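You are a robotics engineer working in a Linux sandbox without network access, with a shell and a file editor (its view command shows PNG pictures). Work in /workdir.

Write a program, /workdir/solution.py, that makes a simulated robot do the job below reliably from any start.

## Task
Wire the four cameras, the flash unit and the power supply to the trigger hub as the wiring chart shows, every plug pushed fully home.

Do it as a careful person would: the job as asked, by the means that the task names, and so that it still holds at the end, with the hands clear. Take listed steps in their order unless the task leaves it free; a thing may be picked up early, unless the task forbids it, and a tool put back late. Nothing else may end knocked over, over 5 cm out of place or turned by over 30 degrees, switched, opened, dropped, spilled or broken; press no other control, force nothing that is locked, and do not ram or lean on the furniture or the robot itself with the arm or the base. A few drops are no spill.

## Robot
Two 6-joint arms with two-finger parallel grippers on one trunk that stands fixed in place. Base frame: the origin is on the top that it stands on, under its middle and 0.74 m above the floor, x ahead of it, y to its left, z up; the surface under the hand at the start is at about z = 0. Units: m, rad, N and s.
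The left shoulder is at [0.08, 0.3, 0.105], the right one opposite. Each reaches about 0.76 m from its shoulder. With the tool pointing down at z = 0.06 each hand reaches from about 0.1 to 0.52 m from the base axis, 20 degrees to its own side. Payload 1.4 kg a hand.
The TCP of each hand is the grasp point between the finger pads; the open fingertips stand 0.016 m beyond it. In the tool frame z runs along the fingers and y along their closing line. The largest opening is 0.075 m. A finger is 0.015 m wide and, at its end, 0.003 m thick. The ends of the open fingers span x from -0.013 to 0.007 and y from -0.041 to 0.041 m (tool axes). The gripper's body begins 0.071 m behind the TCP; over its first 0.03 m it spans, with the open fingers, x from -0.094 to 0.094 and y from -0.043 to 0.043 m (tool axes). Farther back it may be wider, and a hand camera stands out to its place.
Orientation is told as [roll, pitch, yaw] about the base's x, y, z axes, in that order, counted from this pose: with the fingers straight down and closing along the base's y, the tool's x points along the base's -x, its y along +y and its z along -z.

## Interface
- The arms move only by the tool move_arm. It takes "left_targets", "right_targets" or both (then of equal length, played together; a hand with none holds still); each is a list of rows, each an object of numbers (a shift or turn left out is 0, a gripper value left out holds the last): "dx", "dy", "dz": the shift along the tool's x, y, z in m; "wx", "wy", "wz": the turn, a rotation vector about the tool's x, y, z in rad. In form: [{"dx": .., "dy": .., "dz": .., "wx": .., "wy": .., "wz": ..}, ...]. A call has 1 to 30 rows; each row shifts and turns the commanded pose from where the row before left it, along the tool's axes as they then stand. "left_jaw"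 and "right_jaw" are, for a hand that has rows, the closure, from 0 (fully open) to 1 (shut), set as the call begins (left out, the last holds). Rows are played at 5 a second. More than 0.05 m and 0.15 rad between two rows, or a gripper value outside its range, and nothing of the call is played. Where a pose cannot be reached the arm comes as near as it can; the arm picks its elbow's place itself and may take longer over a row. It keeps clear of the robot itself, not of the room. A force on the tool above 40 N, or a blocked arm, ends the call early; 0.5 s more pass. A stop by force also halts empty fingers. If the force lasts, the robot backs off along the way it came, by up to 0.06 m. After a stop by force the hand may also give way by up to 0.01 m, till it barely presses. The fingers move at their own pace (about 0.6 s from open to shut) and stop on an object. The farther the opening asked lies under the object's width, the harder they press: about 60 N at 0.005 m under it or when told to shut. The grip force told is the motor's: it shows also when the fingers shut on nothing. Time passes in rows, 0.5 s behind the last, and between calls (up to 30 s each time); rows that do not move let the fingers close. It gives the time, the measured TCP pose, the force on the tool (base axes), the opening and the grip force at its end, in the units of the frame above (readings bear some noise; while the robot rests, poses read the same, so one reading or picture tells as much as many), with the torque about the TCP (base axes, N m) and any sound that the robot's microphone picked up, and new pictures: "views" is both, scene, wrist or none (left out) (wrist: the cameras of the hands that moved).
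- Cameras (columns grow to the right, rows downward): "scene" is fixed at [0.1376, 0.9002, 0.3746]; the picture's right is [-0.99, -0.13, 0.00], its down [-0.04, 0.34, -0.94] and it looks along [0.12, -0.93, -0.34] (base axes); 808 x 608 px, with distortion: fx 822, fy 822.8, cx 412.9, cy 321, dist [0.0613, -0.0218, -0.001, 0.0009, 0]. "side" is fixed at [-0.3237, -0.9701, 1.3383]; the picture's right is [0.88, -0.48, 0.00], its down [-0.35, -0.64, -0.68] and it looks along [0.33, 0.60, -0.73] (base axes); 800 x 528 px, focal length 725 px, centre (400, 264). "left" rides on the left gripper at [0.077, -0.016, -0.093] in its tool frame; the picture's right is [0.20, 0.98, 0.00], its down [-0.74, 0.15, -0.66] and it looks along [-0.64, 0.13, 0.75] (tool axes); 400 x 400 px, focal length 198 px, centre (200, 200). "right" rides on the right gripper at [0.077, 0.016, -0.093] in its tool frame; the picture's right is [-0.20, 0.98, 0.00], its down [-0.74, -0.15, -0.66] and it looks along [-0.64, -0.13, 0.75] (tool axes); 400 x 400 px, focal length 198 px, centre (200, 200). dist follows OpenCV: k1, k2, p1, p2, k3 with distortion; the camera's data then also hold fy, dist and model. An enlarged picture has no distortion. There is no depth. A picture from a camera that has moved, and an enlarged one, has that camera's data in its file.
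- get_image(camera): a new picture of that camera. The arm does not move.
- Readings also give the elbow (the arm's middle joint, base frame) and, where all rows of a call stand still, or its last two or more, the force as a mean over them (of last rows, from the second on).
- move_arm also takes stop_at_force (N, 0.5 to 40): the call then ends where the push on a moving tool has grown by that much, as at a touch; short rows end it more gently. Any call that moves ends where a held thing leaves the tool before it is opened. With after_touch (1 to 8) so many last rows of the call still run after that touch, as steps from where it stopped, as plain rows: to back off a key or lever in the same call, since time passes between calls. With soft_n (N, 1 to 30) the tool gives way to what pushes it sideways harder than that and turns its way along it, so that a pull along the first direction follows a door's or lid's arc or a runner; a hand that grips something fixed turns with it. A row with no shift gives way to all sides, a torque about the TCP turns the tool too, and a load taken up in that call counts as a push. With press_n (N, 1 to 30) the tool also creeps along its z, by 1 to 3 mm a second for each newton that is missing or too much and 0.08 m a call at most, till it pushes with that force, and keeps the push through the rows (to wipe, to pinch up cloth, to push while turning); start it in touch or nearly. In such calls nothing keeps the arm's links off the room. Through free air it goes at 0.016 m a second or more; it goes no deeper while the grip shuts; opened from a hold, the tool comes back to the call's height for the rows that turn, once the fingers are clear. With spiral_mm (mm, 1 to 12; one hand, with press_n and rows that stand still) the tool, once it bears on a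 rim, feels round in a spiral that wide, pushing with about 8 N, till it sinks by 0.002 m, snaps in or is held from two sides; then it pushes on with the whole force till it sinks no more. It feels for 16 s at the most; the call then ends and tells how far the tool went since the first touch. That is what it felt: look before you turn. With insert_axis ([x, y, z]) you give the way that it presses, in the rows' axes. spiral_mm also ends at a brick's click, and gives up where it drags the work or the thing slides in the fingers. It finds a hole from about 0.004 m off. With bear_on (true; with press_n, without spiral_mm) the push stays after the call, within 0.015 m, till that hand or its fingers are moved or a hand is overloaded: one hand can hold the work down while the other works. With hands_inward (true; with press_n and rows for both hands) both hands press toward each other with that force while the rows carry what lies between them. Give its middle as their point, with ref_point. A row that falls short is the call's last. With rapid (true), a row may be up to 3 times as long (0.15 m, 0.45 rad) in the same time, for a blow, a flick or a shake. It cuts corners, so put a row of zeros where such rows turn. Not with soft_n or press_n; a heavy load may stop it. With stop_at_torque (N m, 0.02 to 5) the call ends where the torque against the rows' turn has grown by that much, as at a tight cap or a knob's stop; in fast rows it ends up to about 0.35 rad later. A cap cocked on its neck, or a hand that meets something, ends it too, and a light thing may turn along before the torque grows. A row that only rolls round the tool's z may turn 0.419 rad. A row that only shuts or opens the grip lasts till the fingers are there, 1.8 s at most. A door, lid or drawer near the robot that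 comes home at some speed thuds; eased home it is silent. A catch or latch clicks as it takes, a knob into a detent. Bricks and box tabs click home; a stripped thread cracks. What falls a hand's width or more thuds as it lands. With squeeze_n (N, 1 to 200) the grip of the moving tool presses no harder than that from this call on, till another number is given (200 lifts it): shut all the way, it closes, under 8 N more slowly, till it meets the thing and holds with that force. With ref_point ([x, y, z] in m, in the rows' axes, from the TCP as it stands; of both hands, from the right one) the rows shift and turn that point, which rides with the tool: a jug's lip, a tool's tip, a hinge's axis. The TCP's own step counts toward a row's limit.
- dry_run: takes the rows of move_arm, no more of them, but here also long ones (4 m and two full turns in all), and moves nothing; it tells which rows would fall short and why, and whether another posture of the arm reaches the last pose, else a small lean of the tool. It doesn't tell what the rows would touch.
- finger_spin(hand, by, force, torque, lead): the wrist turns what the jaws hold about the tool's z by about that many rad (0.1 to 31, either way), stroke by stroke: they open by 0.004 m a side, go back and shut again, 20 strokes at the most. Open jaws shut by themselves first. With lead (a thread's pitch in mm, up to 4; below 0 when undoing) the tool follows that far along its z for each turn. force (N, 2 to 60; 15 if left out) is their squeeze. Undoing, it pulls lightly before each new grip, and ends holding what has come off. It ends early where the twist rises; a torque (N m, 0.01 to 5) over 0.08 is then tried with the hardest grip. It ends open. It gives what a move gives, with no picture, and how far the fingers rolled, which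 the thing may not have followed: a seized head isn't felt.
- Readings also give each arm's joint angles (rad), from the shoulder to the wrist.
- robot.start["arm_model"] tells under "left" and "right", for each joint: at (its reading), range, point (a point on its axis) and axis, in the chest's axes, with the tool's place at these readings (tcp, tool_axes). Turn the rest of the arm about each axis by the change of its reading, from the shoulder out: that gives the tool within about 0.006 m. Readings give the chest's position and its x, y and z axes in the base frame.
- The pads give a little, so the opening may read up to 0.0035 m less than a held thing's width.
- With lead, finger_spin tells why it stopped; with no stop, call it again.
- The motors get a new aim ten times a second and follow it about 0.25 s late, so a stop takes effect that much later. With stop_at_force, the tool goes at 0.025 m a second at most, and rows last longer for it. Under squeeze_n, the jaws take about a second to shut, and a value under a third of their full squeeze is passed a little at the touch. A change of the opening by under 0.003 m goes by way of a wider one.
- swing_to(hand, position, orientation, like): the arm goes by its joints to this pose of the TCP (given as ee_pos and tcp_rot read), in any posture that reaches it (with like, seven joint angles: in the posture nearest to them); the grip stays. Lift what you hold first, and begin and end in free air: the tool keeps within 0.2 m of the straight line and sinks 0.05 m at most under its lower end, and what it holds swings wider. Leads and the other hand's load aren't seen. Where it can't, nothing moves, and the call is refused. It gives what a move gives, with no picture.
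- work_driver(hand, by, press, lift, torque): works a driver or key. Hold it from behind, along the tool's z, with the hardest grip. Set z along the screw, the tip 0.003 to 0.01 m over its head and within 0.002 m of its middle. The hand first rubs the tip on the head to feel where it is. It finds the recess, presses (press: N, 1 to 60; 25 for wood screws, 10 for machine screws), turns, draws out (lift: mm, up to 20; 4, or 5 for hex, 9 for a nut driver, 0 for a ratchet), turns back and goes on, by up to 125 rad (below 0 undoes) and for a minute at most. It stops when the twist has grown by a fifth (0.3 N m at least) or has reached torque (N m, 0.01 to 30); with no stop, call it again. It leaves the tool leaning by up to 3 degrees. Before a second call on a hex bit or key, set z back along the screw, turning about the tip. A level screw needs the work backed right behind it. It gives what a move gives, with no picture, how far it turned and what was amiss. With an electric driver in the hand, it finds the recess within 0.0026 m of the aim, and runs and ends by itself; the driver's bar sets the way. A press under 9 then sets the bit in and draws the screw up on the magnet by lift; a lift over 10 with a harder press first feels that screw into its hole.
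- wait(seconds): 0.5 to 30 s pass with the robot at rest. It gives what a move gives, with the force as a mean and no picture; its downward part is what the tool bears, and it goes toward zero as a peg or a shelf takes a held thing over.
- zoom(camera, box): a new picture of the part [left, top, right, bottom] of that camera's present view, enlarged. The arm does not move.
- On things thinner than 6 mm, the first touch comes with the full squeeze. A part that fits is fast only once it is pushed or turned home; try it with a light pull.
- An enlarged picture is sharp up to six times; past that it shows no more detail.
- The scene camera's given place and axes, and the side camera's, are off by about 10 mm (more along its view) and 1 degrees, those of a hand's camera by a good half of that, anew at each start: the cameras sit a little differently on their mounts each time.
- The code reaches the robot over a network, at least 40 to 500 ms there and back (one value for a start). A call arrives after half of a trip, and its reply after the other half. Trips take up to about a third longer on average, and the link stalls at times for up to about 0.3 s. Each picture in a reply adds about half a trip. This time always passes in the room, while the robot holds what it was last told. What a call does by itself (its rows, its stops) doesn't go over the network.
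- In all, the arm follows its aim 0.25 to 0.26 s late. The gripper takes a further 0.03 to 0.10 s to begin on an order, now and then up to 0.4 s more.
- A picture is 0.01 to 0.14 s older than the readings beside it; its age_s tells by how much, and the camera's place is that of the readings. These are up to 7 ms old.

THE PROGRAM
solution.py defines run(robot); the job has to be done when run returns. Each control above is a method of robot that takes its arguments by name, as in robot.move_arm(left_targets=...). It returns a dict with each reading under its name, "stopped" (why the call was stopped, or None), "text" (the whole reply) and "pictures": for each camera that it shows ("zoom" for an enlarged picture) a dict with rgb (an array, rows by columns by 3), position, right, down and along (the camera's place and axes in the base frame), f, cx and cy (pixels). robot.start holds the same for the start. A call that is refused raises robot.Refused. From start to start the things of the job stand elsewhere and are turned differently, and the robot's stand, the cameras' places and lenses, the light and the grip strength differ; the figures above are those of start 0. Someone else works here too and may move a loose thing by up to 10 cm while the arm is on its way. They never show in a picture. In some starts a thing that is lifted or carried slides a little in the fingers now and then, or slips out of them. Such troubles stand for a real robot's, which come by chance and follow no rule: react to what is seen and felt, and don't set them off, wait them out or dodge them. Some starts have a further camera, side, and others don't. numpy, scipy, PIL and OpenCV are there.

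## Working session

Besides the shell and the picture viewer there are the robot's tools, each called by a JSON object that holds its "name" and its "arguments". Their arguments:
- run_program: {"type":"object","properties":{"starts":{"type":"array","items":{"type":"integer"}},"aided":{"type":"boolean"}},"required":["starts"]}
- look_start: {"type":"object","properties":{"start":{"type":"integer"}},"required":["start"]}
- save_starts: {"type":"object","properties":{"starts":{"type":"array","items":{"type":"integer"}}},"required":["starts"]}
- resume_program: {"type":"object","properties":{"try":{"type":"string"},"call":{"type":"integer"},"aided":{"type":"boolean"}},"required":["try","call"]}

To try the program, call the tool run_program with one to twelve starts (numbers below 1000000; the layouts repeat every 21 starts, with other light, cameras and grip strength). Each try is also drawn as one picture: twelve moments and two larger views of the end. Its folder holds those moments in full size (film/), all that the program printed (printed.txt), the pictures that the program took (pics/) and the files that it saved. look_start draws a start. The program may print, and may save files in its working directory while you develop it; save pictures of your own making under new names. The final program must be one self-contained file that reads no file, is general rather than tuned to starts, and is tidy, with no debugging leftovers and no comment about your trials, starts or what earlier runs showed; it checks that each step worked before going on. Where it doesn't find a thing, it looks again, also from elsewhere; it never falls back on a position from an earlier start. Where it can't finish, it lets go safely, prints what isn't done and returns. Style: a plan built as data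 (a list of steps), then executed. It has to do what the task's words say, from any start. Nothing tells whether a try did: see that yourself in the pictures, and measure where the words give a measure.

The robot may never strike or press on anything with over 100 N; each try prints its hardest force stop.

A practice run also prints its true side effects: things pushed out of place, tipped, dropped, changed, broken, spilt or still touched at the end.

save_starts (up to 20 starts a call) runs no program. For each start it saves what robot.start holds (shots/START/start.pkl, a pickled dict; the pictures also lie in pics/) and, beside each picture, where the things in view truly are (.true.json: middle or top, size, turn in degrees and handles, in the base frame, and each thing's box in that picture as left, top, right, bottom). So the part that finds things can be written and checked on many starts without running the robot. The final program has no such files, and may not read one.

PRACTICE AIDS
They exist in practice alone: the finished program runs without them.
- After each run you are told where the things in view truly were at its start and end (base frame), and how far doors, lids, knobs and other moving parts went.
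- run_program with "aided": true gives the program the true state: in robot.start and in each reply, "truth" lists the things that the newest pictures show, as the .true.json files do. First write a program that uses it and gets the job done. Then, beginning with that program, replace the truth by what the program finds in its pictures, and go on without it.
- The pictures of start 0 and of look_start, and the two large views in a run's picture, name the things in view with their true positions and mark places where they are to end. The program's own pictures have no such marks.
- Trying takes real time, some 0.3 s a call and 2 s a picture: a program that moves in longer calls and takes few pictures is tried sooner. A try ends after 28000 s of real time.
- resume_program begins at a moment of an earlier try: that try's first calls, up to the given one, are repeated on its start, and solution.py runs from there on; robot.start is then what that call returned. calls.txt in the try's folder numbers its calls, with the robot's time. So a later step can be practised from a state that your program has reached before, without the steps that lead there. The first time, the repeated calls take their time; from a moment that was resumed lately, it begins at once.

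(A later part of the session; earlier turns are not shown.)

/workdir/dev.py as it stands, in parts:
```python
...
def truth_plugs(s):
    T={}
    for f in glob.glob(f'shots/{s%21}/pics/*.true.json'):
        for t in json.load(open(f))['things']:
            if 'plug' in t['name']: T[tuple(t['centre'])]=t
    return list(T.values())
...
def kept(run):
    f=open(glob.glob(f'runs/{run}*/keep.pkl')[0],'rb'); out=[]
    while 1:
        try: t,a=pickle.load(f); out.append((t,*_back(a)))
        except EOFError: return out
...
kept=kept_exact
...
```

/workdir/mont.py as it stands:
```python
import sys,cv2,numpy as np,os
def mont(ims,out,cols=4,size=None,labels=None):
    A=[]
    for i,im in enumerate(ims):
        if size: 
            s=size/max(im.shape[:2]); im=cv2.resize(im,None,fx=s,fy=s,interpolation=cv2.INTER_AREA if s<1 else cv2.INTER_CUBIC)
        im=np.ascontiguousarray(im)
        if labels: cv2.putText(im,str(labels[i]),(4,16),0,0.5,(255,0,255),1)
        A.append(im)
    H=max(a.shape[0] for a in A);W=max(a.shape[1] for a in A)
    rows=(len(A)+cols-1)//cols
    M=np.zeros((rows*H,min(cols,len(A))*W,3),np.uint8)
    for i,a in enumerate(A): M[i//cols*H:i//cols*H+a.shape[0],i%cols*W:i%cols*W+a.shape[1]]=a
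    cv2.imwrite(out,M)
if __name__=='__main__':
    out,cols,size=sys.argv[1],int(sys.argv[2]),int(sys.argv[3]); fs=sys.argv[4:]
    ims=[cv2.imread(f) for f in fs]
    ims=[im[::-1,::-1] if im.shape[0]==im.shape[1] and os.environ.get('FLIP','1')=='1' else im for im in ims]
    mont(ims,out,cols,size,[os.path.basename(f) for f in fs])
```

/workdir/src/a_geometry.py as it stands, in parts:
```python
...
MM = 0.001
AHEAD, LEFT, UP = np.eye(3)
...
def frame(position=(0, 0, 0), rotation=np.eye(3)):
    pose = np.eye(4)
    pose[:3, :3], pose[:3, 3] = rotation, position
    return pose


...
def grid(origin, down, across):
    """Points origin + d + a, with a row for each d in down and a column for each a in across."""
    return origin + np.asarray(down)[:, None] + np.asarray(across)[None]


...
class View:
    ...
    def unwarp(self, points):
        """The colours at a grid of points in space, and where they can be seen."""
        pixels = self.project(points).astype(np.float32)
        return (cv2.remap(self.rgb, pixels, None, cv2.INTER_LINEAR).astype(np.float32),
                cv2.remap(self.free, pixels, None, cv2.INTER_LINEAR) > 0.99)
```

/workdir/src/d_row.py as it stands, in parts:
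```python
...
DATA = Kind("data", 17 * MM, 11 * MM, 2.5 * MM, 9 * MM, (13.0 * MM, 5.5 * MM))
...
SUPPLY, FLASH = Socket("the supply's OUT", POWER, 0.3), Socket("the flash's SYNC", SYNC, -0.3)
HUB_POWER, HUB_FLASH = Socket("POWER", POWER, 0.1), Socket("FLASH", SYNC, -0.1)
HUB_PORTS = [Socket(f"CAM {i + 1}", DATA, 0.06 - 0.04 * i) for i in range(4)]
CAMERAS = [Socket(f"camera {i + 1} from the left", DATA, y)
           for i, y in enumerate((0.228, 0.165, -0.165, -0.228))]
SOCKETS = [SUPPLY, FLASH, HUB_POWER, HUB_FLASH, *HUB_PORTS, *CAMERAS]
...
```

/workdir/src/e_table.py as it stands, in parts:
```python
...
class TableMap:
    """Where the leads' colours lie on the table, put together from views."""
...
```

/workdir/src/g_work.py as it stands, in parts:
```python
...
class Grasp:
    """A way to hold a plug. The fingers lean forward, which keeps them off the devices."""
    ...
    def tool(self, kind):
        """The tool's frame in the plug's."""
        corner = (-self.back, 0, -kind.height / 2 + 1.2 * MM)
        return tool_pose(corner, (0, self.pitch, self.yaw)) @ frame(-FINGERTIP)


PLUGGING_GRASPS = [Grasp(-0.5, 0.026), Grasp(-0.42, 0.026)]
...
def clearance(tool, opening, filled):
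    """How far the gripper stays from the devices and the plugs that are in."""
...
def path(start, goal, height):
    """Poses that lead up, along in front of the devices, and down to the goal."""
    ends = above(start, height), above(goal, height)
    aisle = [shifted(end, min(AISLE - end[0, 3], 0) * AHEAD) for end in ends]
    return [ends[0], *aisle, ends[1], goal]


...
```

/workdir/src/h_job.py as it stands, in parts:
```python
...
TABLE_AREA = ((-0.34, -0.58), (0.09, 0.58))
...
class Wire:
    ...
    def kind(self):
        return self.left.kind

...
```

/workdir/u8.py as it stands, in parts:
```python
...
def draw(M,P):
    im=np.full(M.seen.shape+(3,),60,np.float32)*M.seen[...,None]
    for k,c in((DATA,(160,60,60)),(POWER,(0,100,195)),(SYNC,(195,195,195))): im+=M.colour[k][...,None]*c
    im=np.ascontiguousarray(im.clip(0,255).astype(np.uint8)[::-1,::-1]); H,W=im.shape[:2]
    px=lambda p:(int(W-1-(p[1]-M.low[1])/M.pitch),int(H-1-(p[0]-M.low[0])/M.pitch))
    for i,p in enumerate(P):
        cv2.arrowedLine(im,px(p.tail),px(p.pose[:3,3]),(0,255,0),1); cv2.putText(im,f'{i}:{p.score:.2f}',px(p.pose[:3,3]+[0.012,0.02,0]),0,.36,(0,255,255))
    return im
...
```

View /workdir/v/a.png

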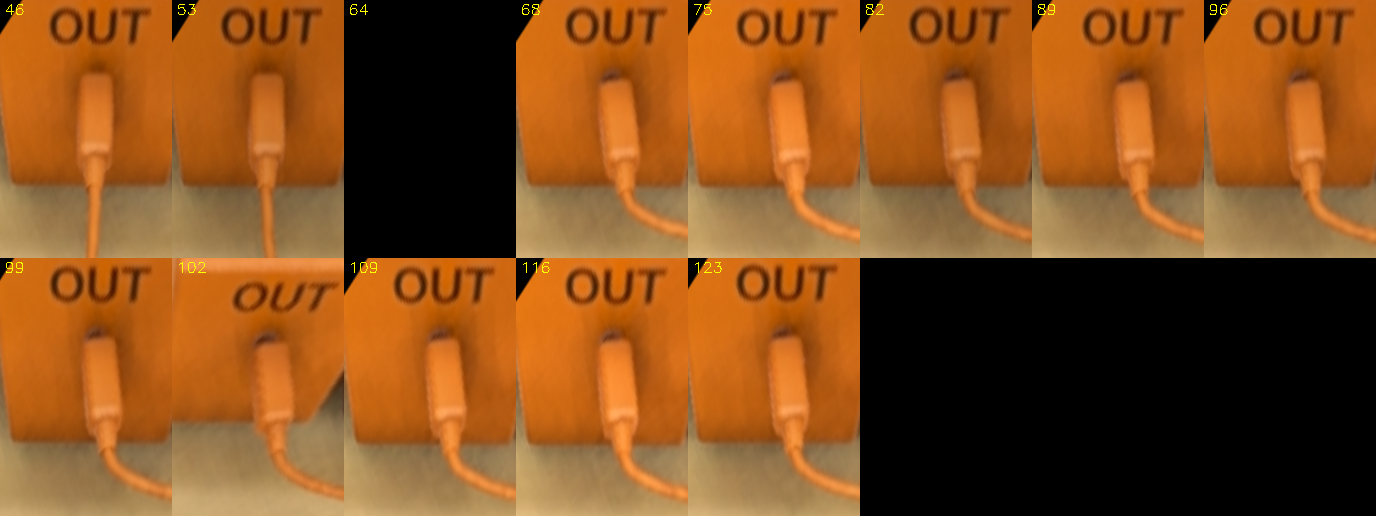

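```bash
cd /workdir && python - <<'E'
import cv2,numpy as np
ims=[cv2.imread(f'runs/028_start1/film/{n}.png') for n in('07_826s','08_1020s')]
cv2.imwrite('v/a.png',np.hstack(ims))
E
sed -n 146,222p runs/028_start1/dbg.txt | cut -c1-260
```

```text
      [53 table t=643]
leads [[('d', -131, -168, -25, 0.93), ('d', -165, -225, -30, 0.99)], [('d', -100, -28, 0, 0.9), ('d', -114, -90, 0, 0.95)], [('d', -113, 209, -5, 0.93), ('d', -119, 142, -5, 0.78)], [('s', -131, -290, -25, 0.98), ('s', -163, -350, -25, 1.0)]]
order 1.09 [('the red camera', 209), ('the green camera', -28), ('the blue camera', -168), ('the flash unit', -290)]
PLACE data [-118.8  142.5    5.5] -5 -> CAM 1 left -0.5
   hover [-4.3  2.   1.3] [ 1.1  0.4 -1.6] z 6.8 0.51 0.88
   down [-0.3  0.1  1. ] z 6.4 0.65 [ 0.  -0.3  0.5]
   closed 15.8 [-0.3  0.3  0.9]
   held [-0.1  0.   0.4] [-0.  -0.2  0. ] 0.73
   held [-0.6  0.1  0.5] [ 0.  -1.  -0.1] 0.8
   held [-0.2  0.   0.1] [-0.   0.1 -0. ] 0.81
   socket [ 0.  -2.1 -1.2] 0.17 0.29
  try 0 0 0 depth 0.0
   line up [-1.8  8.2 -1.1]
   line up [-1.8  6.5 -1.8]
   line up [-0.8  4.5 -0.1]
   touch [-0.6  3.3 -1.8] [-1.8  3.8 -0.5] False
     F 5 [-0.3  3.3 -1.7] [-3.1  4.3 -0.4] False
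     F 13 [-0.3  3.2 -1.7] [-3.6  4.1 -0.6] False
  try 1 0 0 depth -1.4
   line up [-0.2  2.8 -2.5]
   line up [0.2 2.2 0.2]
   line up [-0.5  1.9 -0.5]
   touch [1.  1.6 0.9] [-5.6  7.4 -1.4] False
     F 5 [1.3 1.4 1.2] [-8.7 10.  -2.7] False
     F 13 [1.2 1.3 1.1] [-4.8  6.  -1.3] False
  try 2 0 -1.5 depth -1.3
   line up [-0.1  1.1  0.2]
   line up [-0.1  0.7 -0.8]
   line up [0.1 0.6 0.1]
   touch [ 0.8 -0.  -0.5] [-1.7  4.1 -0.1] False
     F 5 [ 1.1 -0.2 -0.3] [-1.7  3.8  0.7] False
     F 13 [ 1.1 -0.1 -0.3] [-2.   3.2 -0.1] False
   held [-0.2 -0.   0.1] [-0.1  0.2 -0. ] 0.81
   socket [ 0.  -0.8 -1.7] 0.4 1.0
  try 3 0 1.5 depth -1.3
   line up [-1.7  0.6 -0.6]
   touch [ 0.6  0.3 -0.1] [-2.   4.5  0.5] False
     F 5 [ 0.9  0.1 -0. ] [-4.4  4.8 -1.3] False
     F 13 [ 0.9 -0.   0.2] [-5.3  7.  -1.1] False
  try 4 1.5 0 depth -1.5
   line up [-1.1 -1.2 -0.6]
   line up [ 0.8 -1.1 -0.1]
   line up [ 0.2 -1.1  0.2]
   touch [ 0.8 -1.4  0.9] [-3.2  5.7 -1.2] False
     F 5 [ 1.2 -1.4  1. ] [-3.8  4.9 -0.5] False
     F 13 [ 1.2 -1.5  1. ] [-3.1  4.2 -1. ] False
  try 5 -1.5 0 depth -1.5
   line up [-0.9  1.4 -0.7]
   line up [0.1 1.3 0.4]
   line up [-0.4  1.  -0.4]
   touch [ 0.6  0.8 -0.1] [-5.9  8.9 -2.2] False
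     F 5 [1.  0.8 0.1] [-8.9  8.3 -3.3] False
     F 13 [0.8 0.8 0. ] [-0.9  3.4  1.6] False
   held [-0.2 -0.   0.1] [-0.1  0.1 -0. ] 0.82
   socket [ 0.  -3.5 -1.5] 0.41 0.79
  try 6 0 0 depth -1.5
   line up [-2.1  1.5 -0.6]
   line up [-0.3  1.3 -0.4]
   line up [-0.1  1.2 -0.2]
   touch [1.8 0.3 0.9] [-2.6  6.3 -0.1] False
     F 5 [2.2 0.  1.1] [-6.1  8.6 -2.3] False
     F 13 [ 4.4 -0.2  1.3] [-1.7  5.5 -1.2] False
     F 18 [ 9.  -0.1  1.3] [-1.7  7.8 -2.8] True
     unloaded [8.5 0.1 0.8] [-0.3  7.7  0.3] True
  HOME CAM 1 after 7
  pairing [np.float64(7.5), np.float64(15.6), np.float64(31.4)]
      [64 table t=899]
leads [[('d', -131, -168, -25, 0.94), ('d', -165, -225, -30, 0.99)], [('d', -104, 204, 50, 0.97)], [('d', -99, -28, 0, 0.9), ('d', -114, -90, 0, 0.94)], [('s', -131, -290, -25, 0.98), ('s', -161, -350, -25, 0.99)]]
PLACE data [-103.8  203.7    5.5] 50 -> camera 1 from the left left -0.5
   hover [-2.4  2.7  0.9] [ 0.3  0.6 -1.1] z 6.4 0.66 0.98
   down [-1.8 -5.4 -1.1] z 6.2 0.03 [ 0.6 -1.1 -0.9]
   down [-0.1 -1.7 -0.1] z 6.3 0.03 [-0.2 -0.4 -0.4]
   closed 0.0 [-0.8  0.5  0.5]
TROUBLE the fingers closed on nothing
  pairing [np.float64(7.2), np.float64(14.8), np.float64(31.6)]
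      [68 table t=934]
leads [[('d', -131, -168, -25, 0.93), ('d', -165, -225, -30, 0.99)], [('d', -116, 231, 60, 0.98)], [('d', -100, -28, 0, 0.9), ('d', -114, -90, 0, 0.95)], [('s', -131, -290, -25, 0.98), ('s', -161, -350, -25, 0.99)]]
```

View /workdir/v/a.png

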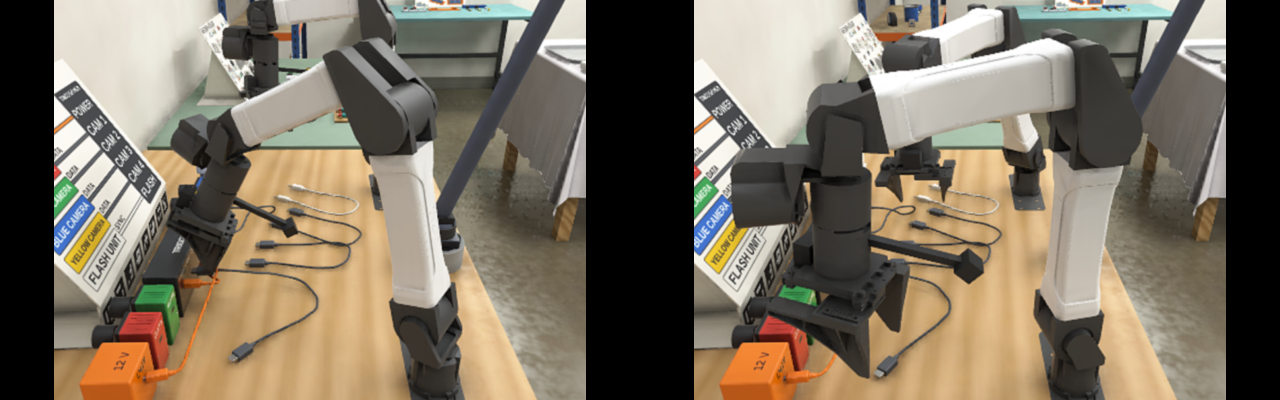

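```bash
cd /workdir && cat > u18.py <<'E'
from dev import *
from u8 import draw
out=[]
for run,idx in (('028_start1',None),):
    K=kept(run)
    for i,e in enumerate(K):
        if e[0]=='table' and i in(1,4,7,14,31,39,53,64,75,82,89,96,109,116):
            M=TableMap(e[1],*TABLE_AREA); im=draw(M,e[3])[30:,120:800]; im=np.ascontiguousarray(im); cv2.putText(im,str(i),(4,14),0,.5,(0,255,255)); out.append(im)
print([i for i,e in enumerate(K) if e[0]=='table']); mont(out[:12],'v/a.png',3)
E
rm -f v/a.png; python u18.py; python - <<'E'
import sys; sys.path.insert(0,'/workdir')
from dev import *
t=truth_plugs(1); print(t[0])
for s in range(20):
    T=sorted(truth_plugs(s),key=lambda t:-t['centre'][1])
    print(s,' '.join(f"{t['name'][0]}({t['centre'][0]*1000-435:.0f},{t['centre'][1]*1000:.0f},{(t['turn']+90+180)%360-180:.0f})" if 'turn' in t else str(t.keys()) for t in T)[:330])
E
```

```text
[1, 4, 7, 14, 16, 18, 20, 22, 24, 26, 31, 39, 46, 53, 64, 68, 75, 82, 89, 96, 99, 102, 109, 116, 123]
{'name': 'power plug', 'centre': [0.384, 0.283, 0.006], 'size': [0.012, 0.012, 0.046], 'yaw': -95.0, 'tilt': 90, 'foot_top_z': [0.0, 0.012], 'box': [176, 70, 194, 122]}
0 dict_keys(['name', 'centre', 'size', 'yaw', 'tilt', 'foot_top_z', 'box']) dict_keys(['name', 'centre', 'size', 'yaw', 'tilt', 'foot_top_z', 'box']) dict_keys(['name', 'centre', 'size', 'yaw', 'tilt', 'foot_top_z']) dict_keys(['name', 'centre', 'size', 'yaw', 'tilt', 'foot_top_z']) dict_keys(['name', 'centre', 'size', 'yaw', 'til
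1 dict_keys(['name', 'centre', 'size', 'yaw', 'tilt', 'foot_top_z', 'box']) dict_keys(['name', 'centre', 'size', 'yaw', 'tilt', 'foot_top_z', 'box']) dict_keys(['name', 'centre', 'size', 'yaw', 'tilt', 'foot_top_z', 'box']) dict_keys(['name', 'centre', 'size', 'yaw', 'tilt', 'foot_top_z']) dict_keys(['name', 'centre', 'size', 'yaw
2 dict_keys(['name', 'centre', 'size', 'yaw', 'tilt', 'foot_top_z', 'box']) dict_keys(['name', 'centre', 'size', 'yaw', 'tilt', 'foot_top_z', 'box']) dict_keys(['name', 'centre', 'size', 'yaw', 'tilt', 'foot_top_z', 'box']) dict_keys(['name', 'centre', 'size', 'yaw', 'tilt', 'foot_top_z', 'box']) dict_keys(['name', 'centre', 'size
3 dict_keys(['name', 'centre', 'size', 'yaw', 'tilt', 'foot_top_z', 'box']) dict_keys(['name', 'centre', 'size', 'yaw', 'tilt', 'foot_top_z', 'box']) dict_keys(['name', 'centre', 'size', 'yaw', 'tilt', 'foot_top_z', 'box']) dict_keys(['name', 'centre', 'size', 'yaw', 'tilt', 'foot_top_z', 'box']) dict_keys(['name', 'centre', 'size
4 dict_keys(['name', 'centre', 'size', 'yaw', 'tilt', 'foot_top_z', 'box']) dict_keys(['name', 'centre', 'size', 'yaw', 'tilt', 'foot_top_z', 'box']) dict_keys(['name', 'centre', 'size', 'yaw', 'tilt', 'foot_top_z', 'box']) dict_keys(['name', 'centre', 'size', 'yaw', 'tilt', 'foot_top_z', 'box']) dict_keys(['name', 'centre', 'size
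5 dict_keys(['name', 'centre', 'size', 'yaw', 'tilt', 'foot_top_z', 'box']) dict_keys(['name', 'centre', 'size', 'yaw', 'tilt', 'foot_top_z', 'box']) dict_keys(['name', 'centre', 'size', 'yaw', 'tilt', 'foot_top_z', 'box']) dict_keys(['name', 'centre', 'size', 'yaw', 'tilt', 'foot_top_z', 'box']) dict_keys(['name', 'centre', 'size
6 dict_keys(['name', 'centre', 'size', 'yaw', 'tilt', 'foot_top_z', 'box']) dict_keys(['name', 'centre', 'size', 'yaw', 'tilt', 'foot_top_z', 'box']) dict_keys(['name', 'centre', 'size', 'yaw', 'tilt', 'foot_top_z', 'box']) dict_keys(['name', 'centre', 'size', 'yaw', 'tilt', 'foot_top_z', 'box']) dict_keys(['name', 'centre', 'size
7 dict_keys(['name', 'centre', 'size', 'yaw', 'tilt', 'foot_top_z', 'box']) dict_keys(['name', 'centre', 'size', 'yaw', 'tilt', 'foot_top_z', 'box']) dict_keys(['name', 'centre', 'size', 'yaw', 'tilt', 'foot_top_z', 'box']) dict_keys(['name', 'centre', 'size', 'yaw', 'tilt', 'foot_top_z']) dict_keys(['name', 'centre', 'size', 'yaw
8 dict_keys(['name', 'centre', 'size', 'yaw', 'tilt', 'foot_top_z', 'box']) dict_keys(['name', 'centre', 'size', 'yaw', 'tilt', 'foot_top_z', 'box']) dict_keys(['name', 'centre', 'size', 'yaw', 'tilt', 'foot_top_z', 'box']) dict_keys(['name', 'centre', 'size', 'yaw', 'tilt', 'foot_top_z', 'box']) dict_keys(['name', 'centre', 'size
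9 dict_keys(['name', 'centre', 'size', 'yaw', 'tilt', 'foot_top_z', 'box']) dict_keys(['name', 'centre', 'size', 'yaw', 'tilt', 'foot_top_z']) dict_keys(['name', 'centre', 'size', 'yaw', 'tilt', 'foot_top_z', 'box']) dict_keys(['name', 'centre', 'size', 'yaw', 'tilt', 'foot_top_z']) dict_keys(['name', 'centre', 'size', 'yaw', 'til
10 dict_keys(['name', 'centre', 'size', 'yaw', 'tilt', 'foot_top_z', 'box']) dict_keys(['name', 'centre', 'size', 'yaw', 'tilt', 'foot_top_z', 'box']) dict_keys(['name', 'centre', 'size', 'yaw', 'tilt', 'foot_top_z']) dict_keys(['name', 'centre', 'size', 'yaw', 'tilt', 'foot_top_z', 'box']) dict_keys(['name', 'centre', 'size', 'yaw
11 dict_keys(['name', 'centre', 'size', 'yaw', 'tilt', 'foot_top_z', 'box']) dict_keys(['name', 'centre', 'size', 'yaw', 'tilt', 'foot_top_z', 'box']) dict_keys(['name', 'centre', 'size', 'yaw', 'tilt', 'foot_top_z', 'box']) dict_keys(['name', 'centre', 'size', 'yaw', 'tilt', 'foot_top_z', 'box']) dict_keys(['name', 'centre', 'size
12 dict_keys(['name', 'centre', 'size', 'yaw', 'tilt', 'foot_top_z', 'box']) dict_keys(['name', 'centre', 'size', 'yaw', 'tilt', 'foot_top_z', 'box']) dict_keys(['name', 'centre', 'size', 'yaw', 'tilt', 'foot_top_z', 'box']) dict_keys(['name', 'centre', 'size', 'yaw', 'tilt', 'foot_top_z', 'box']) dict_keys(['name', 'centre', 'size
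13 dict_keys(['name', 'centre', 'size', 'yaw', 'tilt', 'foot_top_z', 'box']) dict_keys(['name', 'centre', 'size', 'yaw', 'tilt', 'foot_top_z', 'box']) dict_keys(['name', 'centre', 'size', 'yaw', 'tilt', 'foot_top_z']) dict_keys(['name', 'centre', 'size', 'yaw', 'tilt', 'foot_top_z']) dict_keys(['name', 'centre', 'size', 'yaw', 'til
14 dict_keys(['name', 'centre', 'size', 'yaw', 'tilt', 'foot_top_z', 'box']) dict_keys(['name', 'centre', 'size', 'yaw', 'tilt', 'foot_top_z', 'box']) dict_keys(['name', 'centre', 'size', 'yaw', 'tilt', 'foot_top_z']) dict_keys(['name', 'centre', 'size', 'yaw', 'tilt', 'foot_top_z', 'box']) dict_keys(['name', 'centre', 'size', 'yaw
15 dict_keys(['name', 'centre', 'size', 'yaw', 'tilt', 'foot_top_z', 'box']) dict_keys(['name', 'centre', 'size', 'yaw', 'tilt', 'foot_top_z', 'box']) dict_keys(['name', 'centre', 'size', 'yaw', 'tilt', 'foot_top_z']) dict_keys(['name', 'centre', 'size', 'yaw', 'tilt', 'foot_top_z', 'box']) dict_keys(['name', 'centre', 'size', 'yaw
16 dict_keys(['name', 'centre', 'size', 'yaw', 'tilt', 'foot_top_z', 'box']) dict_keys(['name', 'centre', 'size', 'yaw', 'tilt', 'foot_top_z', 'box']) dict_keys(['name', 'centre', 'size', 'yaw', 'tilt', 'foot_top_z', 'box']) dict_keys(['name', 'centre', 'size', 'yaw', 'tilt', 'foot_top_z', 'box']) dict_keys(['name', 'centre', 'size
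17 dict_keys(['name', 'centre', 'size', 'yaw', 'tilt', 'foot_top_z', 'box']) dict_keys(['name', 'centre', 'size', 'yaw', 'tilt', 'foot_top_z', 'box']) dict_keys(['name', 'centre', 'size', 'yaw', 'tilt', 'foot_top_z', 'box']) dict_keys(['name', 'centre', 'size', 'yaw', 'tilt', 'foot_top_z', 'box']) dict_keys(['name', 'centre', 'size
18 dict_keys(['name', 'centre', 'size', 'yaw', 'tilt', 'foot_top_z', 'box']) dict_keys(['name', 'centre', 'size', 'yaw', 'tilt', 'foot_top_z', 'box']) dict_keys(['name', 'centre', 'size', 'yaw', 'tilt', 'foot_top_z', 'box']) dict_keys(['name', 'centre', 'size', 'yaw', 'tilt', 'foot_top_z', 'box']) dict_keys(['name', 'centre', 'size
19 dict_keys(['name', 'centre', 'size', 'yaw', 'tilt', 'foot_top_z', 'box']) dict_keys(['name', 'centre', 'size', 'yaw', 'tilt', 'foot_top_z', 'box']) dict_keys(['name', 'centre', 'size', 'yaw', 'tilt', 'foot_top_z', 'box']) dict_keys(['name', 'centre', 'size', 'yaw', 'tilt', 'foot_top_z', 'box']) dict_keys(['name', 'centre', 'size
```

View /workdir/v/a.png

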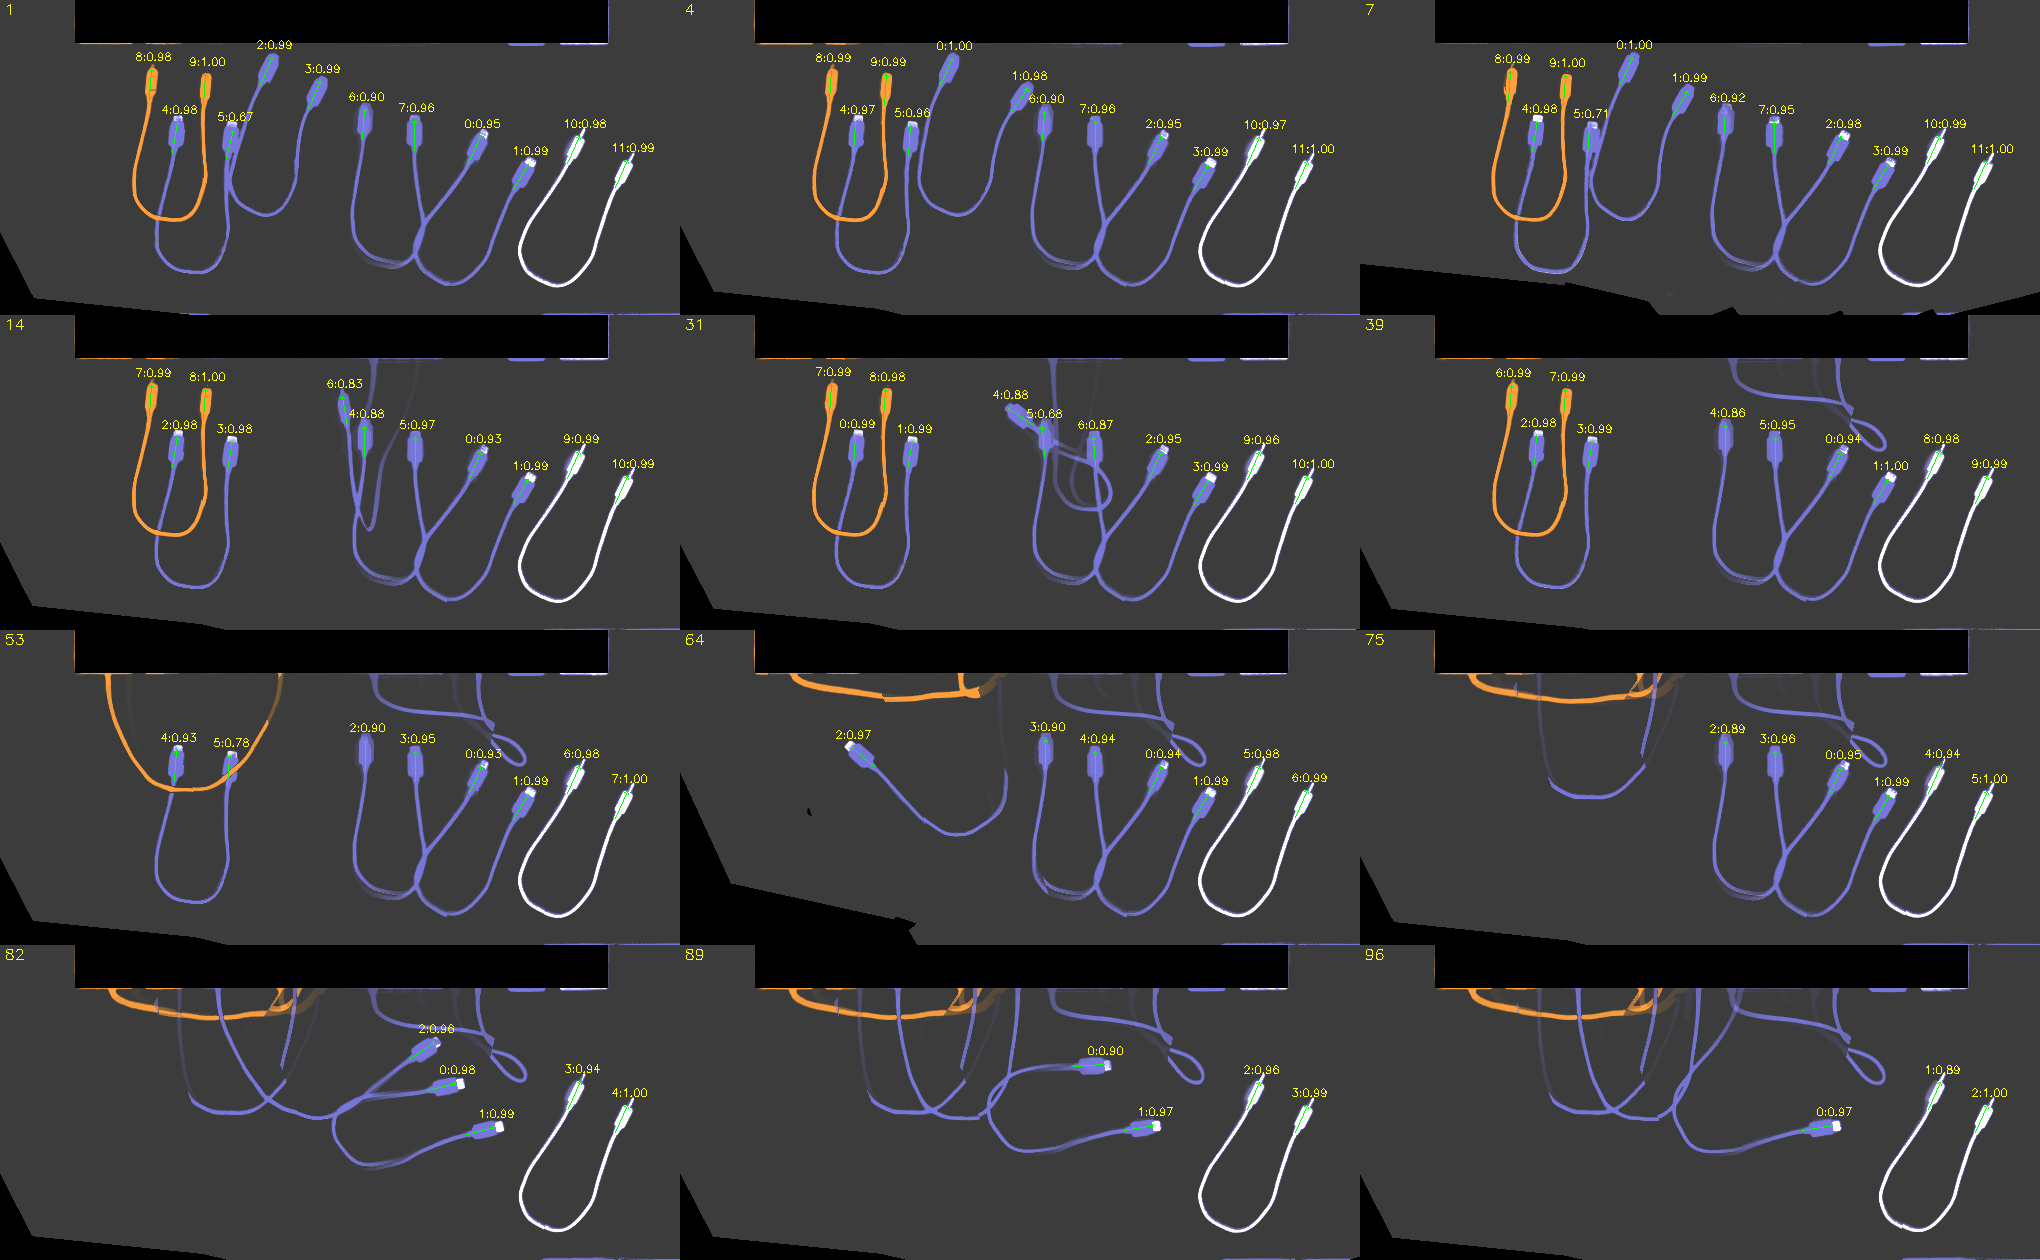

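```bash
cd /workdir && grep -B9 "too deep" runs/028_start*/dbg.txt | cut -c1-150; cat > u19.py <<'E'
from dev import *
def things(s):
    T={}
    for f in glob.glob(f'shots/{s%21}/pics/*.true.json'):
        for t in json.load(open(f))['things']: T[(t['name'],)+tuple(t['centre'])]=t
    return list(T.values())
if __name__=='__main__':
  for s in range(20):
    T=things(s); hub=[t for t in T if 'hub' in t['name']][0]
    P=sorted([t for t in T if 'plug' in t['name']],key=lambda t:-t['centre'][1])
    print(s,hub['centre'][:2],hub['yaw'],' '.join(f"{t['name'][0]}({t['centre'][0]*1000-435:.0f},{(t['centre'][1]-hub['centre'][1])*1000:.0f},{(t['yaw']+90+180)%360-180:.0f})" for t in P))
E
python u19.py; ls shots
```

```text
runs/028_start0/dbg.txt-   hover [ 8.2  6.  -0.8] [ 3.2  2.4 -1.6] z 4.7 0.61 0.82
runs/028_start0/dbg.txt-   down [5.  0.3 2.4] z 3.2 0.39 [ 0.2 -0.5  0.3]
runs/028_start0/dbg.txt-   down [6.7 0.3 0.6] z 5.0 0.57 [ 0.7 -0.3 -0.8]
runs/028_start0/dbg.txt-   down [ 6.2  1.2 -0.8] z 6.5 0.7 [ 1.8 -3.3  0.7]
runs/028_start0/dbg.txt-   closed 15.9 [ 1.4 -0.8  1. ]
runs/028_start0/dbg.txt-   held [-1.7  0.4 -2.6] [-0.2  5.4 -0.3] 0.8
runs/028_start0/dbg.txt-   held [-1.4  0.1  0.4] [-0.1  0.4 -0.1] 0.83
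runs/028_start0/dbg.txt-   held [-0.9 -0.   0.2] [-0.1  0.4  0. ] 0.85
runs/028_start0/dbg.txt-   socket [ 0.  0. -1.] 0.48 0.7
runs/028_start0/dbg.txt:TROUBLE the plug sits too deep in the fingers
--
runs/028_start1/dbg.txt-leads [[('s', -153, -336, -80, 0.99)]]
runs/028_start1/dbg.txt-PLACE sync [-152.5 -336.3    6. ] -80 -> the flash's SYNC right -0.5
runs/028_start1/dbg.txt-   hover [4.  0.9 0.2] [ 1.3 -2.1 -2. ] z 6.2 0.8 0.98
runs/028_start1/dbg.txt-   down [0.2 1.1 0.1] z 7.0 0.76 [-0.4  0.3 -1.4]
runs/028_start1/dbg.txt-   closed 11.2 [-0.2  0.2  1.2]
runs/028_start1/dbg.txt-   held [-0.9 -0.3  0.3] [-0. -1.  0.] 0.68
runs/028_start1/dbg.txt-   held [0.3 0.1 1.4] [ 0.  -1.8 -0.1] 0.26
runs/028_start1/dbg.txt-   held [-0.6 -0.2 -1.2] [-0.   1.   0.1] 0.46
runs/028_start1/dbg.txt-   socket [0.  1.  0.1] 0.83 1.0
runs/028_start1/dbg.txt:TROUBLE the plug sits too deep in the fingers
0
1
10
11
12
13
14
15
16
17
18
19
2
3
4
5
6
7
8
9Traceback (most recent call last):
  File "/workdir/u19.py", line 9, in <module>
    T=things(s); hub=[t for t in T if 'hub' in t['name']][0]
                     ~~~~~~~~~~~~~~~~~~~~~~~~~~~~~~~~~~~~^^^
IndexError: list index out of range
```

```bash
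cd /workdir && cat > u19.py <<'E'
from dev import *
def things(s):
    T={}
    for f in glob.glob(f'shots/{s%21}/pics/*.true.json'):
        for t in json.load(open(f))['things']: T[(t['name'],)+tuple(t['centre'])]=t
    return list(T.values())
if __name__=='__main__':
  print({t['name'] for t in things(1)})
  for g in PLUGGING_GRASPS+[Grasp(-0.6,0.026),Grasp(-0.7,0.026),Grasp(-0.6,0.022),Grasp(-0.7,0.02)]:
    print(g,[round(clearance(frame(s.place)@g.tool(s.kind),s.kind.width,())*1000,1) for s in (SUPPLY,FLASH,HUB_POWER,HUB_PORTS[0],CAMERAS[3])], (g.tool(DATA)@frame((0.077,0.016,-0.093)))[:3,3]*1000)
  for s in range(20):
    T=things(s)
    P=sorted([t for t in T if 'plug' in t['name']],key=lambda t:-t['centre'][1])
    print(s,' '.join(f"{t['name'][0]}({t['centre'][0]*1000-435:.0f},{(t['centre'][1])*1000:.0f},{(t['yaw']+90+180)%360-180:.0f})" for t in P))
E
python u19.py; sed -n 1,60p src/c_calib.py
```

```text
{'data plug', 'sync plug', 'data lead', 'power lead', 'power plug', 'sync lead'}
Grasp(pitch=-0.5, back=0.026, yaw=0.0) [np.float64(6.8), np.float64(4.3), np.float64(6.8), np.float64(6.8), np.float64(4.8)] [-140.13   13.5    57.56]
Grasp(pitch=-0.42, back=0.026, yaw=0.0) [np.float64(3.6), np.float64(-1.5), np.float64(3.6), np.float64(3.6), np.float64(3.6)] [-134.82   13.5    66.48]
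Grasp(pitch=-0.6, back=0.026, yaw=0.0) [np.float64(11.0), np.float64(9.0), np.float64(11.0), np.float64(11.0), np.float64(10.2)] [-145.73   13.5    45.85]
Grasp(pitch=-0.7, back=0.026, yaw=0.0) [np.float64(15.3), np.float64(13.3), np.float64(15.3), np.float64(15.3), np.float64(15.3)] [-150.14   13.5    33.65]
Grasp(pitch=-0.6, back=0.022, yaw=0.0) [np.float64(7.0), np.float64(5.0), np.float64(7.0), np.float64(7.0), np.float64(6.7)] [-141.73   13.5    45.85]
Grasp(pitch=-0.7, back=0.02, yaw=0.0) [np.float64(9.3), np.float64(7.3), np.float64(9.3), np.float64(9.3), np.float64(9.3)] [-144.14   13.5    33.65]
0 p(-106,421,22) p(-80,358,22) d(-151,237,-30) d(-185,178,-30) d(-108,121,-32) d(-144,63,-32) d(-48,37,-26) d(-77,-24,-26) s(-79,-275,6) s(-73,-343,6)
1 p(-51,283,-5) d(-116,252,-7) p(-58,216,-5) d(-124,185,-7) d(-36,138,-26) d(-66,77,-26) d(-101,17,-4) d(-113,-49,-1) s(-128,-251,-27) s(-159,-312,-27)
2 p(-53,396,-23) p(-80,334,-23) d(-107,278,10) d(-95,211,10) d(-88,131,25) d(-60,69,25) d(-104,1,16) d(-85,-64,16) s(-69,-304,39) s(-26,-357,39)
3 p(11,455,1) p(12,387,1) d(-95,241,36) d(-55,186,37) d(-71,115,-19) d(-24,72,0) d(-90,54,-19) d(-24,4,0) s(-106,-263,14) s(-90,-329,14)
4 p(-101,394,-34) d(-40,342,-11) p(-139,337,-32) d(-52,275,-10) d(-125,230,26) d(-97,167,27) d(-62,118,-4) d(-67,51,-4) s(-75,-187,10) s(-64,-254,10)
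5 p(-126,320,-1) p(-125,251,0) d(-32,240,-12) d(-46,174,-12) d(-83,147,70) d(-144,58,38) d(-82,-4,-34) d(-122,-58,-36) s(-74,-246,-19) s(-97,-310,-19)
6 p(-107,394,14) p(-91,330,8) d(-114,280,4) d(-99,219,1) d(-107,133,19) d(-86,69,18) d(-109,1,-17) d(-132,-63,-19) s(-71,-270,17) s(-50,-335,17)
7 p(-48,316,-10) p(-60,249,-10) d(-87,156,28) d(-55,97,29) d(-123,26,14) d(-25,11,-17) d(-112,-39,10) d(-45,-55,-17) s(-43,-267,0) s(-43,-335,0)
8 p(-101,400,-3) p(-104,332,-3) d(-60,248,5) d(-54,180,5) d(-42,133,1) d(-41,65,1) d(-96,-1,-8) d(-105,-69,-8) s(-40,-233,-8) s(-48,-301,-7)
9 p(-17,198,-8) d(-131,141,-11) p(-27,131,-8) d(-146,74,-10) d(-65,31,-38) d(-107,-22,-38) d(-41,-35,-13) d(-57,-102,-13) s(-17,-406,17) s(2,-471,17)
10 p(-105,324,17) p(-86,259,17) d(-137,173,31) d(-102,114,31) d(-48,19,1) d(-47,-49,1) d(-124,-102,2) d(-121,-170,3) s(-161,-328,9) s(-150,-395,9)
11 p(-139,383,107) p(-130,302,77) d(-80,270,-7) d(-89,203,-6) d(-114,133,6) d(-107,67,6) d(-47,23,-17) d(-68,-41,-19) s(-78,-256,8) s(-68,-324,8)
12 p(-16,420,-34) p(-54,364,-34) d(-147,272,21) d(-126,212,20) d(-86,125,-16) d(-105,59,-16) d(-76,5,10) d(-64,-62,10) s(-132,-233,-8) s(-144,-295,-8)
13 p(-62,297,28) p(-30,237,28) d(-149,237,-21) d(-173,174,-21) d(-52,172,-35) d(-91,116,-35) d(-55,18,-23) d(-81,-45,-23) s(-45,-272,-12) s(-61,-338,-14)
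14 p(-110,314,-4) p(-114,246,-4) d(-148,178,-15) d(-60,135,-17) d(-166,113,-15) d(-80,70,-17) d(-63,22,-10) d(-74,-45,-10) s(-106,-252,-5) s(-113,-320,-7)
15 p(-122,376,-8) p(-132,308,-8) d(-150,260,2) d(-51,200,24) d(-147,192,2) d(-23,138,24) d(-102,-6,32) d(-66,-64,33) s(-81,-276,33) s(-43,-333,33)
16 p(19,429,-36) p(-21,374,-36) d(-42,269,-13) d(-58,203,-13) d(-47,135,-15) d(-65,69,-15) d(-95,30,-4) d(-100,-38,-4) s(-46,-269,-9) s(-56,-336,-9)
17 p(-102,390,-20) p(-125,326,-20) d(-76,256,-20) d(-99,192,-20) d(-56,130,1) d(-55,62,1) d(-104,21,-14) d(-125,-42,-19) s(-118,-254,19) s(-96,-318,19)
18 p(-119,384,-29) p(-152,325,-29) d(-130,244,-33) d(-39,196,-35) d(-167,187,-33) d(-78,140,-35) d(-103,11,36) d(-65,-45,35) s(-32,-268,29) s(2,-327,29)
19 p(-55,376,-4) p(-60,308,-4) d(-132,253,-16) d(-59,191,-12) d(-149,188,-17) d(-74,124,-12) d(-49,57,1) d(-47,-11,1) s(-140,-244,-12) s(-155,-311,-12)
# ---------------------------------------------------------------- calibration

FINGERTIP = np.array([6.5, 2.5, 16.0]) * MM  # midway between the fingers' near corners, in tool axes
# Sections of a finger: z, its near and far x, and its inner and outer y from the opening's edge.
FINGER = np.array([[16.0, 6.5, -5.4, 0.0, 2.8], [-10.8, 6.3, -30.0, 0.75, 7.6],
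                   [-48.0, 6.0, -50.0, 3.0, 23.3], [-71.0, 20.0, -94.0, 3.0, 26.0]]) * MM
ERROR_SPREAD = np.array([0.025, 0.015, 0.015, 0.05, 0.04, 0.06] + [0.006] * 3 + [0.01] * 3 + [0.003] * 3)


def gripper_silhouette(views):
    """What stays dark in all these equally framed views, which is the gripper."""
    brightest = np.max([view.rgb.max(axis=2) for view in views], axis=0)
    level, _ = cv2.threshold(brightest, 0, 255, cv2.THRESH_OTSU)
    labels, _ = ndimage.label(brightest < level)
    return ndimage.binary_fill_holes(np.isin(labels, labels[-1][labels[-1] > 0]))


def mask_gripper(view, model):
    """Mark the gripper in a view, after a full view of the same camera in which it is marked."""
    scale = model.focal / view.focal
    warp = np.c_[scale * np.eye(2), model.centre - scale * view.centre]
    view.free = cv2.warpAffine(model.free, warp, view.free.shape, borderMode=cv2.BORDER_REPLICATE,
                               flags=cv2.INTER_LINEAR | cv2.WARP_INVERSE_MAP)
    return view


def finger_sections(opening):
    """The corners of each finger's sections, in tool axes."""
    return np.array([[[(x, FINGERTIP[1] + side * (opening / 2 + y), z) for x in (near, far)
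                       for y in (inner, outer)] for z, near, far, inner, outer in FINGER]
                     for side in (-1, 1)])


def mask_fingers(view, opening):
    """Mark the fingers in a view, from their shape."""
    covered = np.zeros(view.free.shape, np.uint8)
    for finger in view.pixels(apply(inverse(view.chain.mount), finger_sections(opening))):
        for part in (finger[:2], finger[1:3]):
            cv2.fillConvexPoly(covered, cv2.convexHull(part.reshape(-1, 2).round().astype(np.int32)), 1)
    view.free = view.free * ~ndimage.binary_dilation(covered, iterations=2)
    return view


def fingertip_rays(views):
    """Rays to the two fingertips, in the camera's axes, the one at the tool's -y first."""
    dark = gripper_silhouette(views)
    middle = int(views[0].pixels(inverse(views[0].chain.mount)[:3, 3])[0])
    tips = []
    for columns in (slice(0, middle), slice(middle, None)):
        half = np.zeros_like(dark)
        half[:, columns] = dark[:, columns]
        rows, cols = np.nonzero(half)
        end = rows <= rows.min() + 3
        tips.append((cols[end].mean(), rows[end].mean() - 2))
    return views[0].directions(tips)


def cross_rays(poses, rays):
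    """Where pairs of rays come closest, how far along each that is, and the angle they miss by."""
    origins = poses[:, :, :3, 3]
```

```bash
cd /workdir && cat > maps.py <<'E'
from dev import *
from u8 import draw
run=sys.argv[1]; K=kept(run); T=[i for i,e in enumerate(K) if e[0]=='table']
sel=[int(a) for a in sys.argv[2:]] or T
out=[]
for i in sel[:16]:
    e=K[i]; M=TableMap(e[1],*TABLE_AREA); im=np.ascontiguousarray(draw(M,e[3])[55:300,130:800]); cv2.putText(im,str(i),(4,14),0,.5,(0,255,255)); out.append(cv2.resize(im,None,fx=.75,fy=.75,interpolation=cv2.INTER_AREA))
print(T); mont(out,'v/a.png',3)
E
rm -f v/a.png; python maps.py 028_start2; python - <<'E'
import cv2
im=cv2.imread('/workdir/runs/028_start2/film.png'); cv2.imwrite('/workdir/v/b.png',im[600:])
E
```

```text
[1, 8, 15, 24, 27, 34, 41, 48, 57, 64, 71, 78, 85]
```

View /workdir/v/a.png

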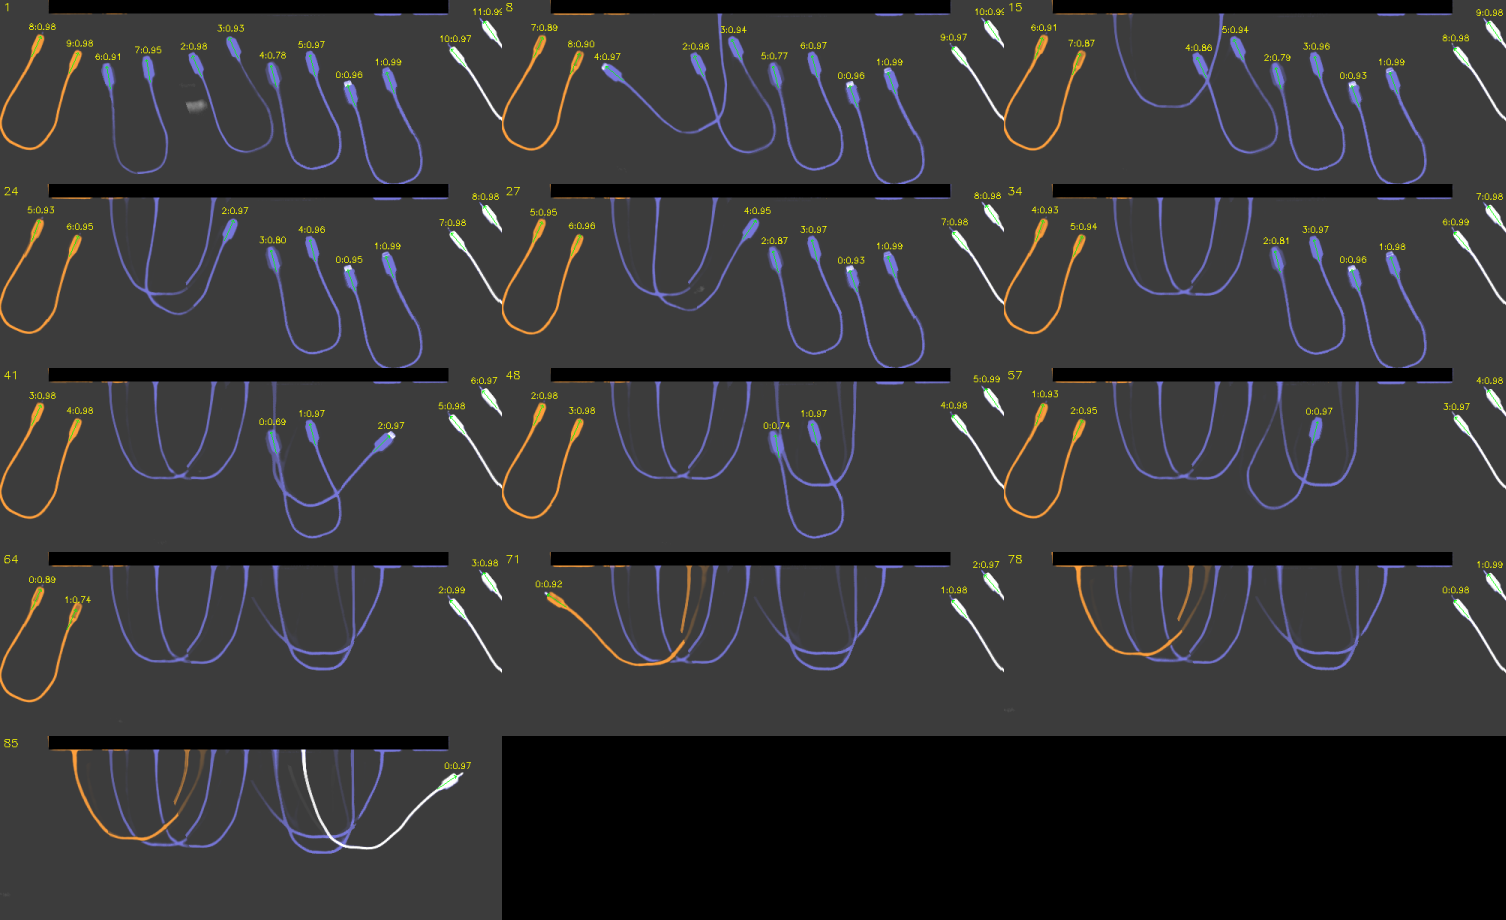

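```bash
cd /workdir && cat > u17.py <<'E'
from dev import *
K=kept(sys.argv[1]); S=next(s for s in SOCKETS if s.name==sys.argv[2]); out=[]
for i,e in enumerate(K):
    if e[0]!='table': continue
    views=e[1]; ims=[]
    for v in views:
        pts=grid(S.place+0.0055*UP,np.outer(np.arange(20,-60,-0.3)*MM,AHEAD),np.outer(np.arange(30,-30,-0.3)*MM,LEFT))
        c,s=v.unwarp(pts)
        if s.mean()>0.8: ims.append((np.linalg.norm(v.eye-S.place),c))
    c=min(ims,key=lambda a:a[0])[1] if ims else np.zeros(pts.shape)
    im=np.ascontiguousarray((255*(c[...,::-1]/255)**0.6).astype(np.uint8)); cv2.putText(im,str(i),(4,14),0,.5,(0,255,255)); out.append(im)
print(len(out)); mont(out,'v/a.png',7)
E
rm -f v/a.png; python u17.py 028_start2 "CAM 1"; grep -B16 "HOME CAM 1" runs/028_start2/dbg.txt | cut -c1-120; grep -B7 "HOME POWER" runs/028_start2/dbg.txt | cut -c1-120
```

```text
13
PLACE data [-92.5 170.    5.5] 10 -> CAM 1 left -0.5
   hover [-2.2  1.8  0.5] [0.5 0.3 0. ] z 6.0 0.49 0.98
   down [-0.4  0.1  0.8] z 5.9 0.71 [-0.8  0.6 -1.7]
   closed 15.7 [0.1 0.4 0.7]
   held [-0.1  0.1  0.3] [ 0.   0.4 -0. ] 0.83
   held [-0.6  0.1  0.6] [ 0.  -1.5  0. ] 0.86
   held [-0.2  0.   0. ] [0.  0.2 0. ] 0.92
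   socket [ 0.  -0.7 -0.5] 0.5 0.76
  try 0 0 0 depth 0.0
   line up [-0.  -0.6  1.2]
   line up [-0.5  0.9 -0.4]
   touch [3.2 1.3 1. ] [-1.4 -1.4 -0.6] False
     F 5 [3.6 1.5 1.1] [-2.3 -0.9 -0.4] False
     F 13 [5.7 1.5 1.2] [-3.9  2.  -0.8] False
     F 18 [10.4  1.4  1.7] [ 1.7 -1.6 -0.5] True
     unloaded [9.5 1.  0.8] [ 0.4 -0.1 -1.5] True
  HOME CAM 1 after 1
  try 0 0 0 depth 0.0
   line up [0.2 0.7 0.4]
   touch [3.9 1.6 0.5] [ 3.5 -2.5  0.8] False
     F 5 [4.6 2.  0.2] [-2.2  0.1 -1. ] False
     F 13 [7.6 1.8 0.5] [ 0.1 -1.3 -1.9] False
     F 18 [12.2  2.3  0.4] [ 2.  -2.4  0.3] True
     unloaded [11.5  2.2 -0.3] [ 2.3 -3.3  0.4] True
  HOME POWER after 1
```

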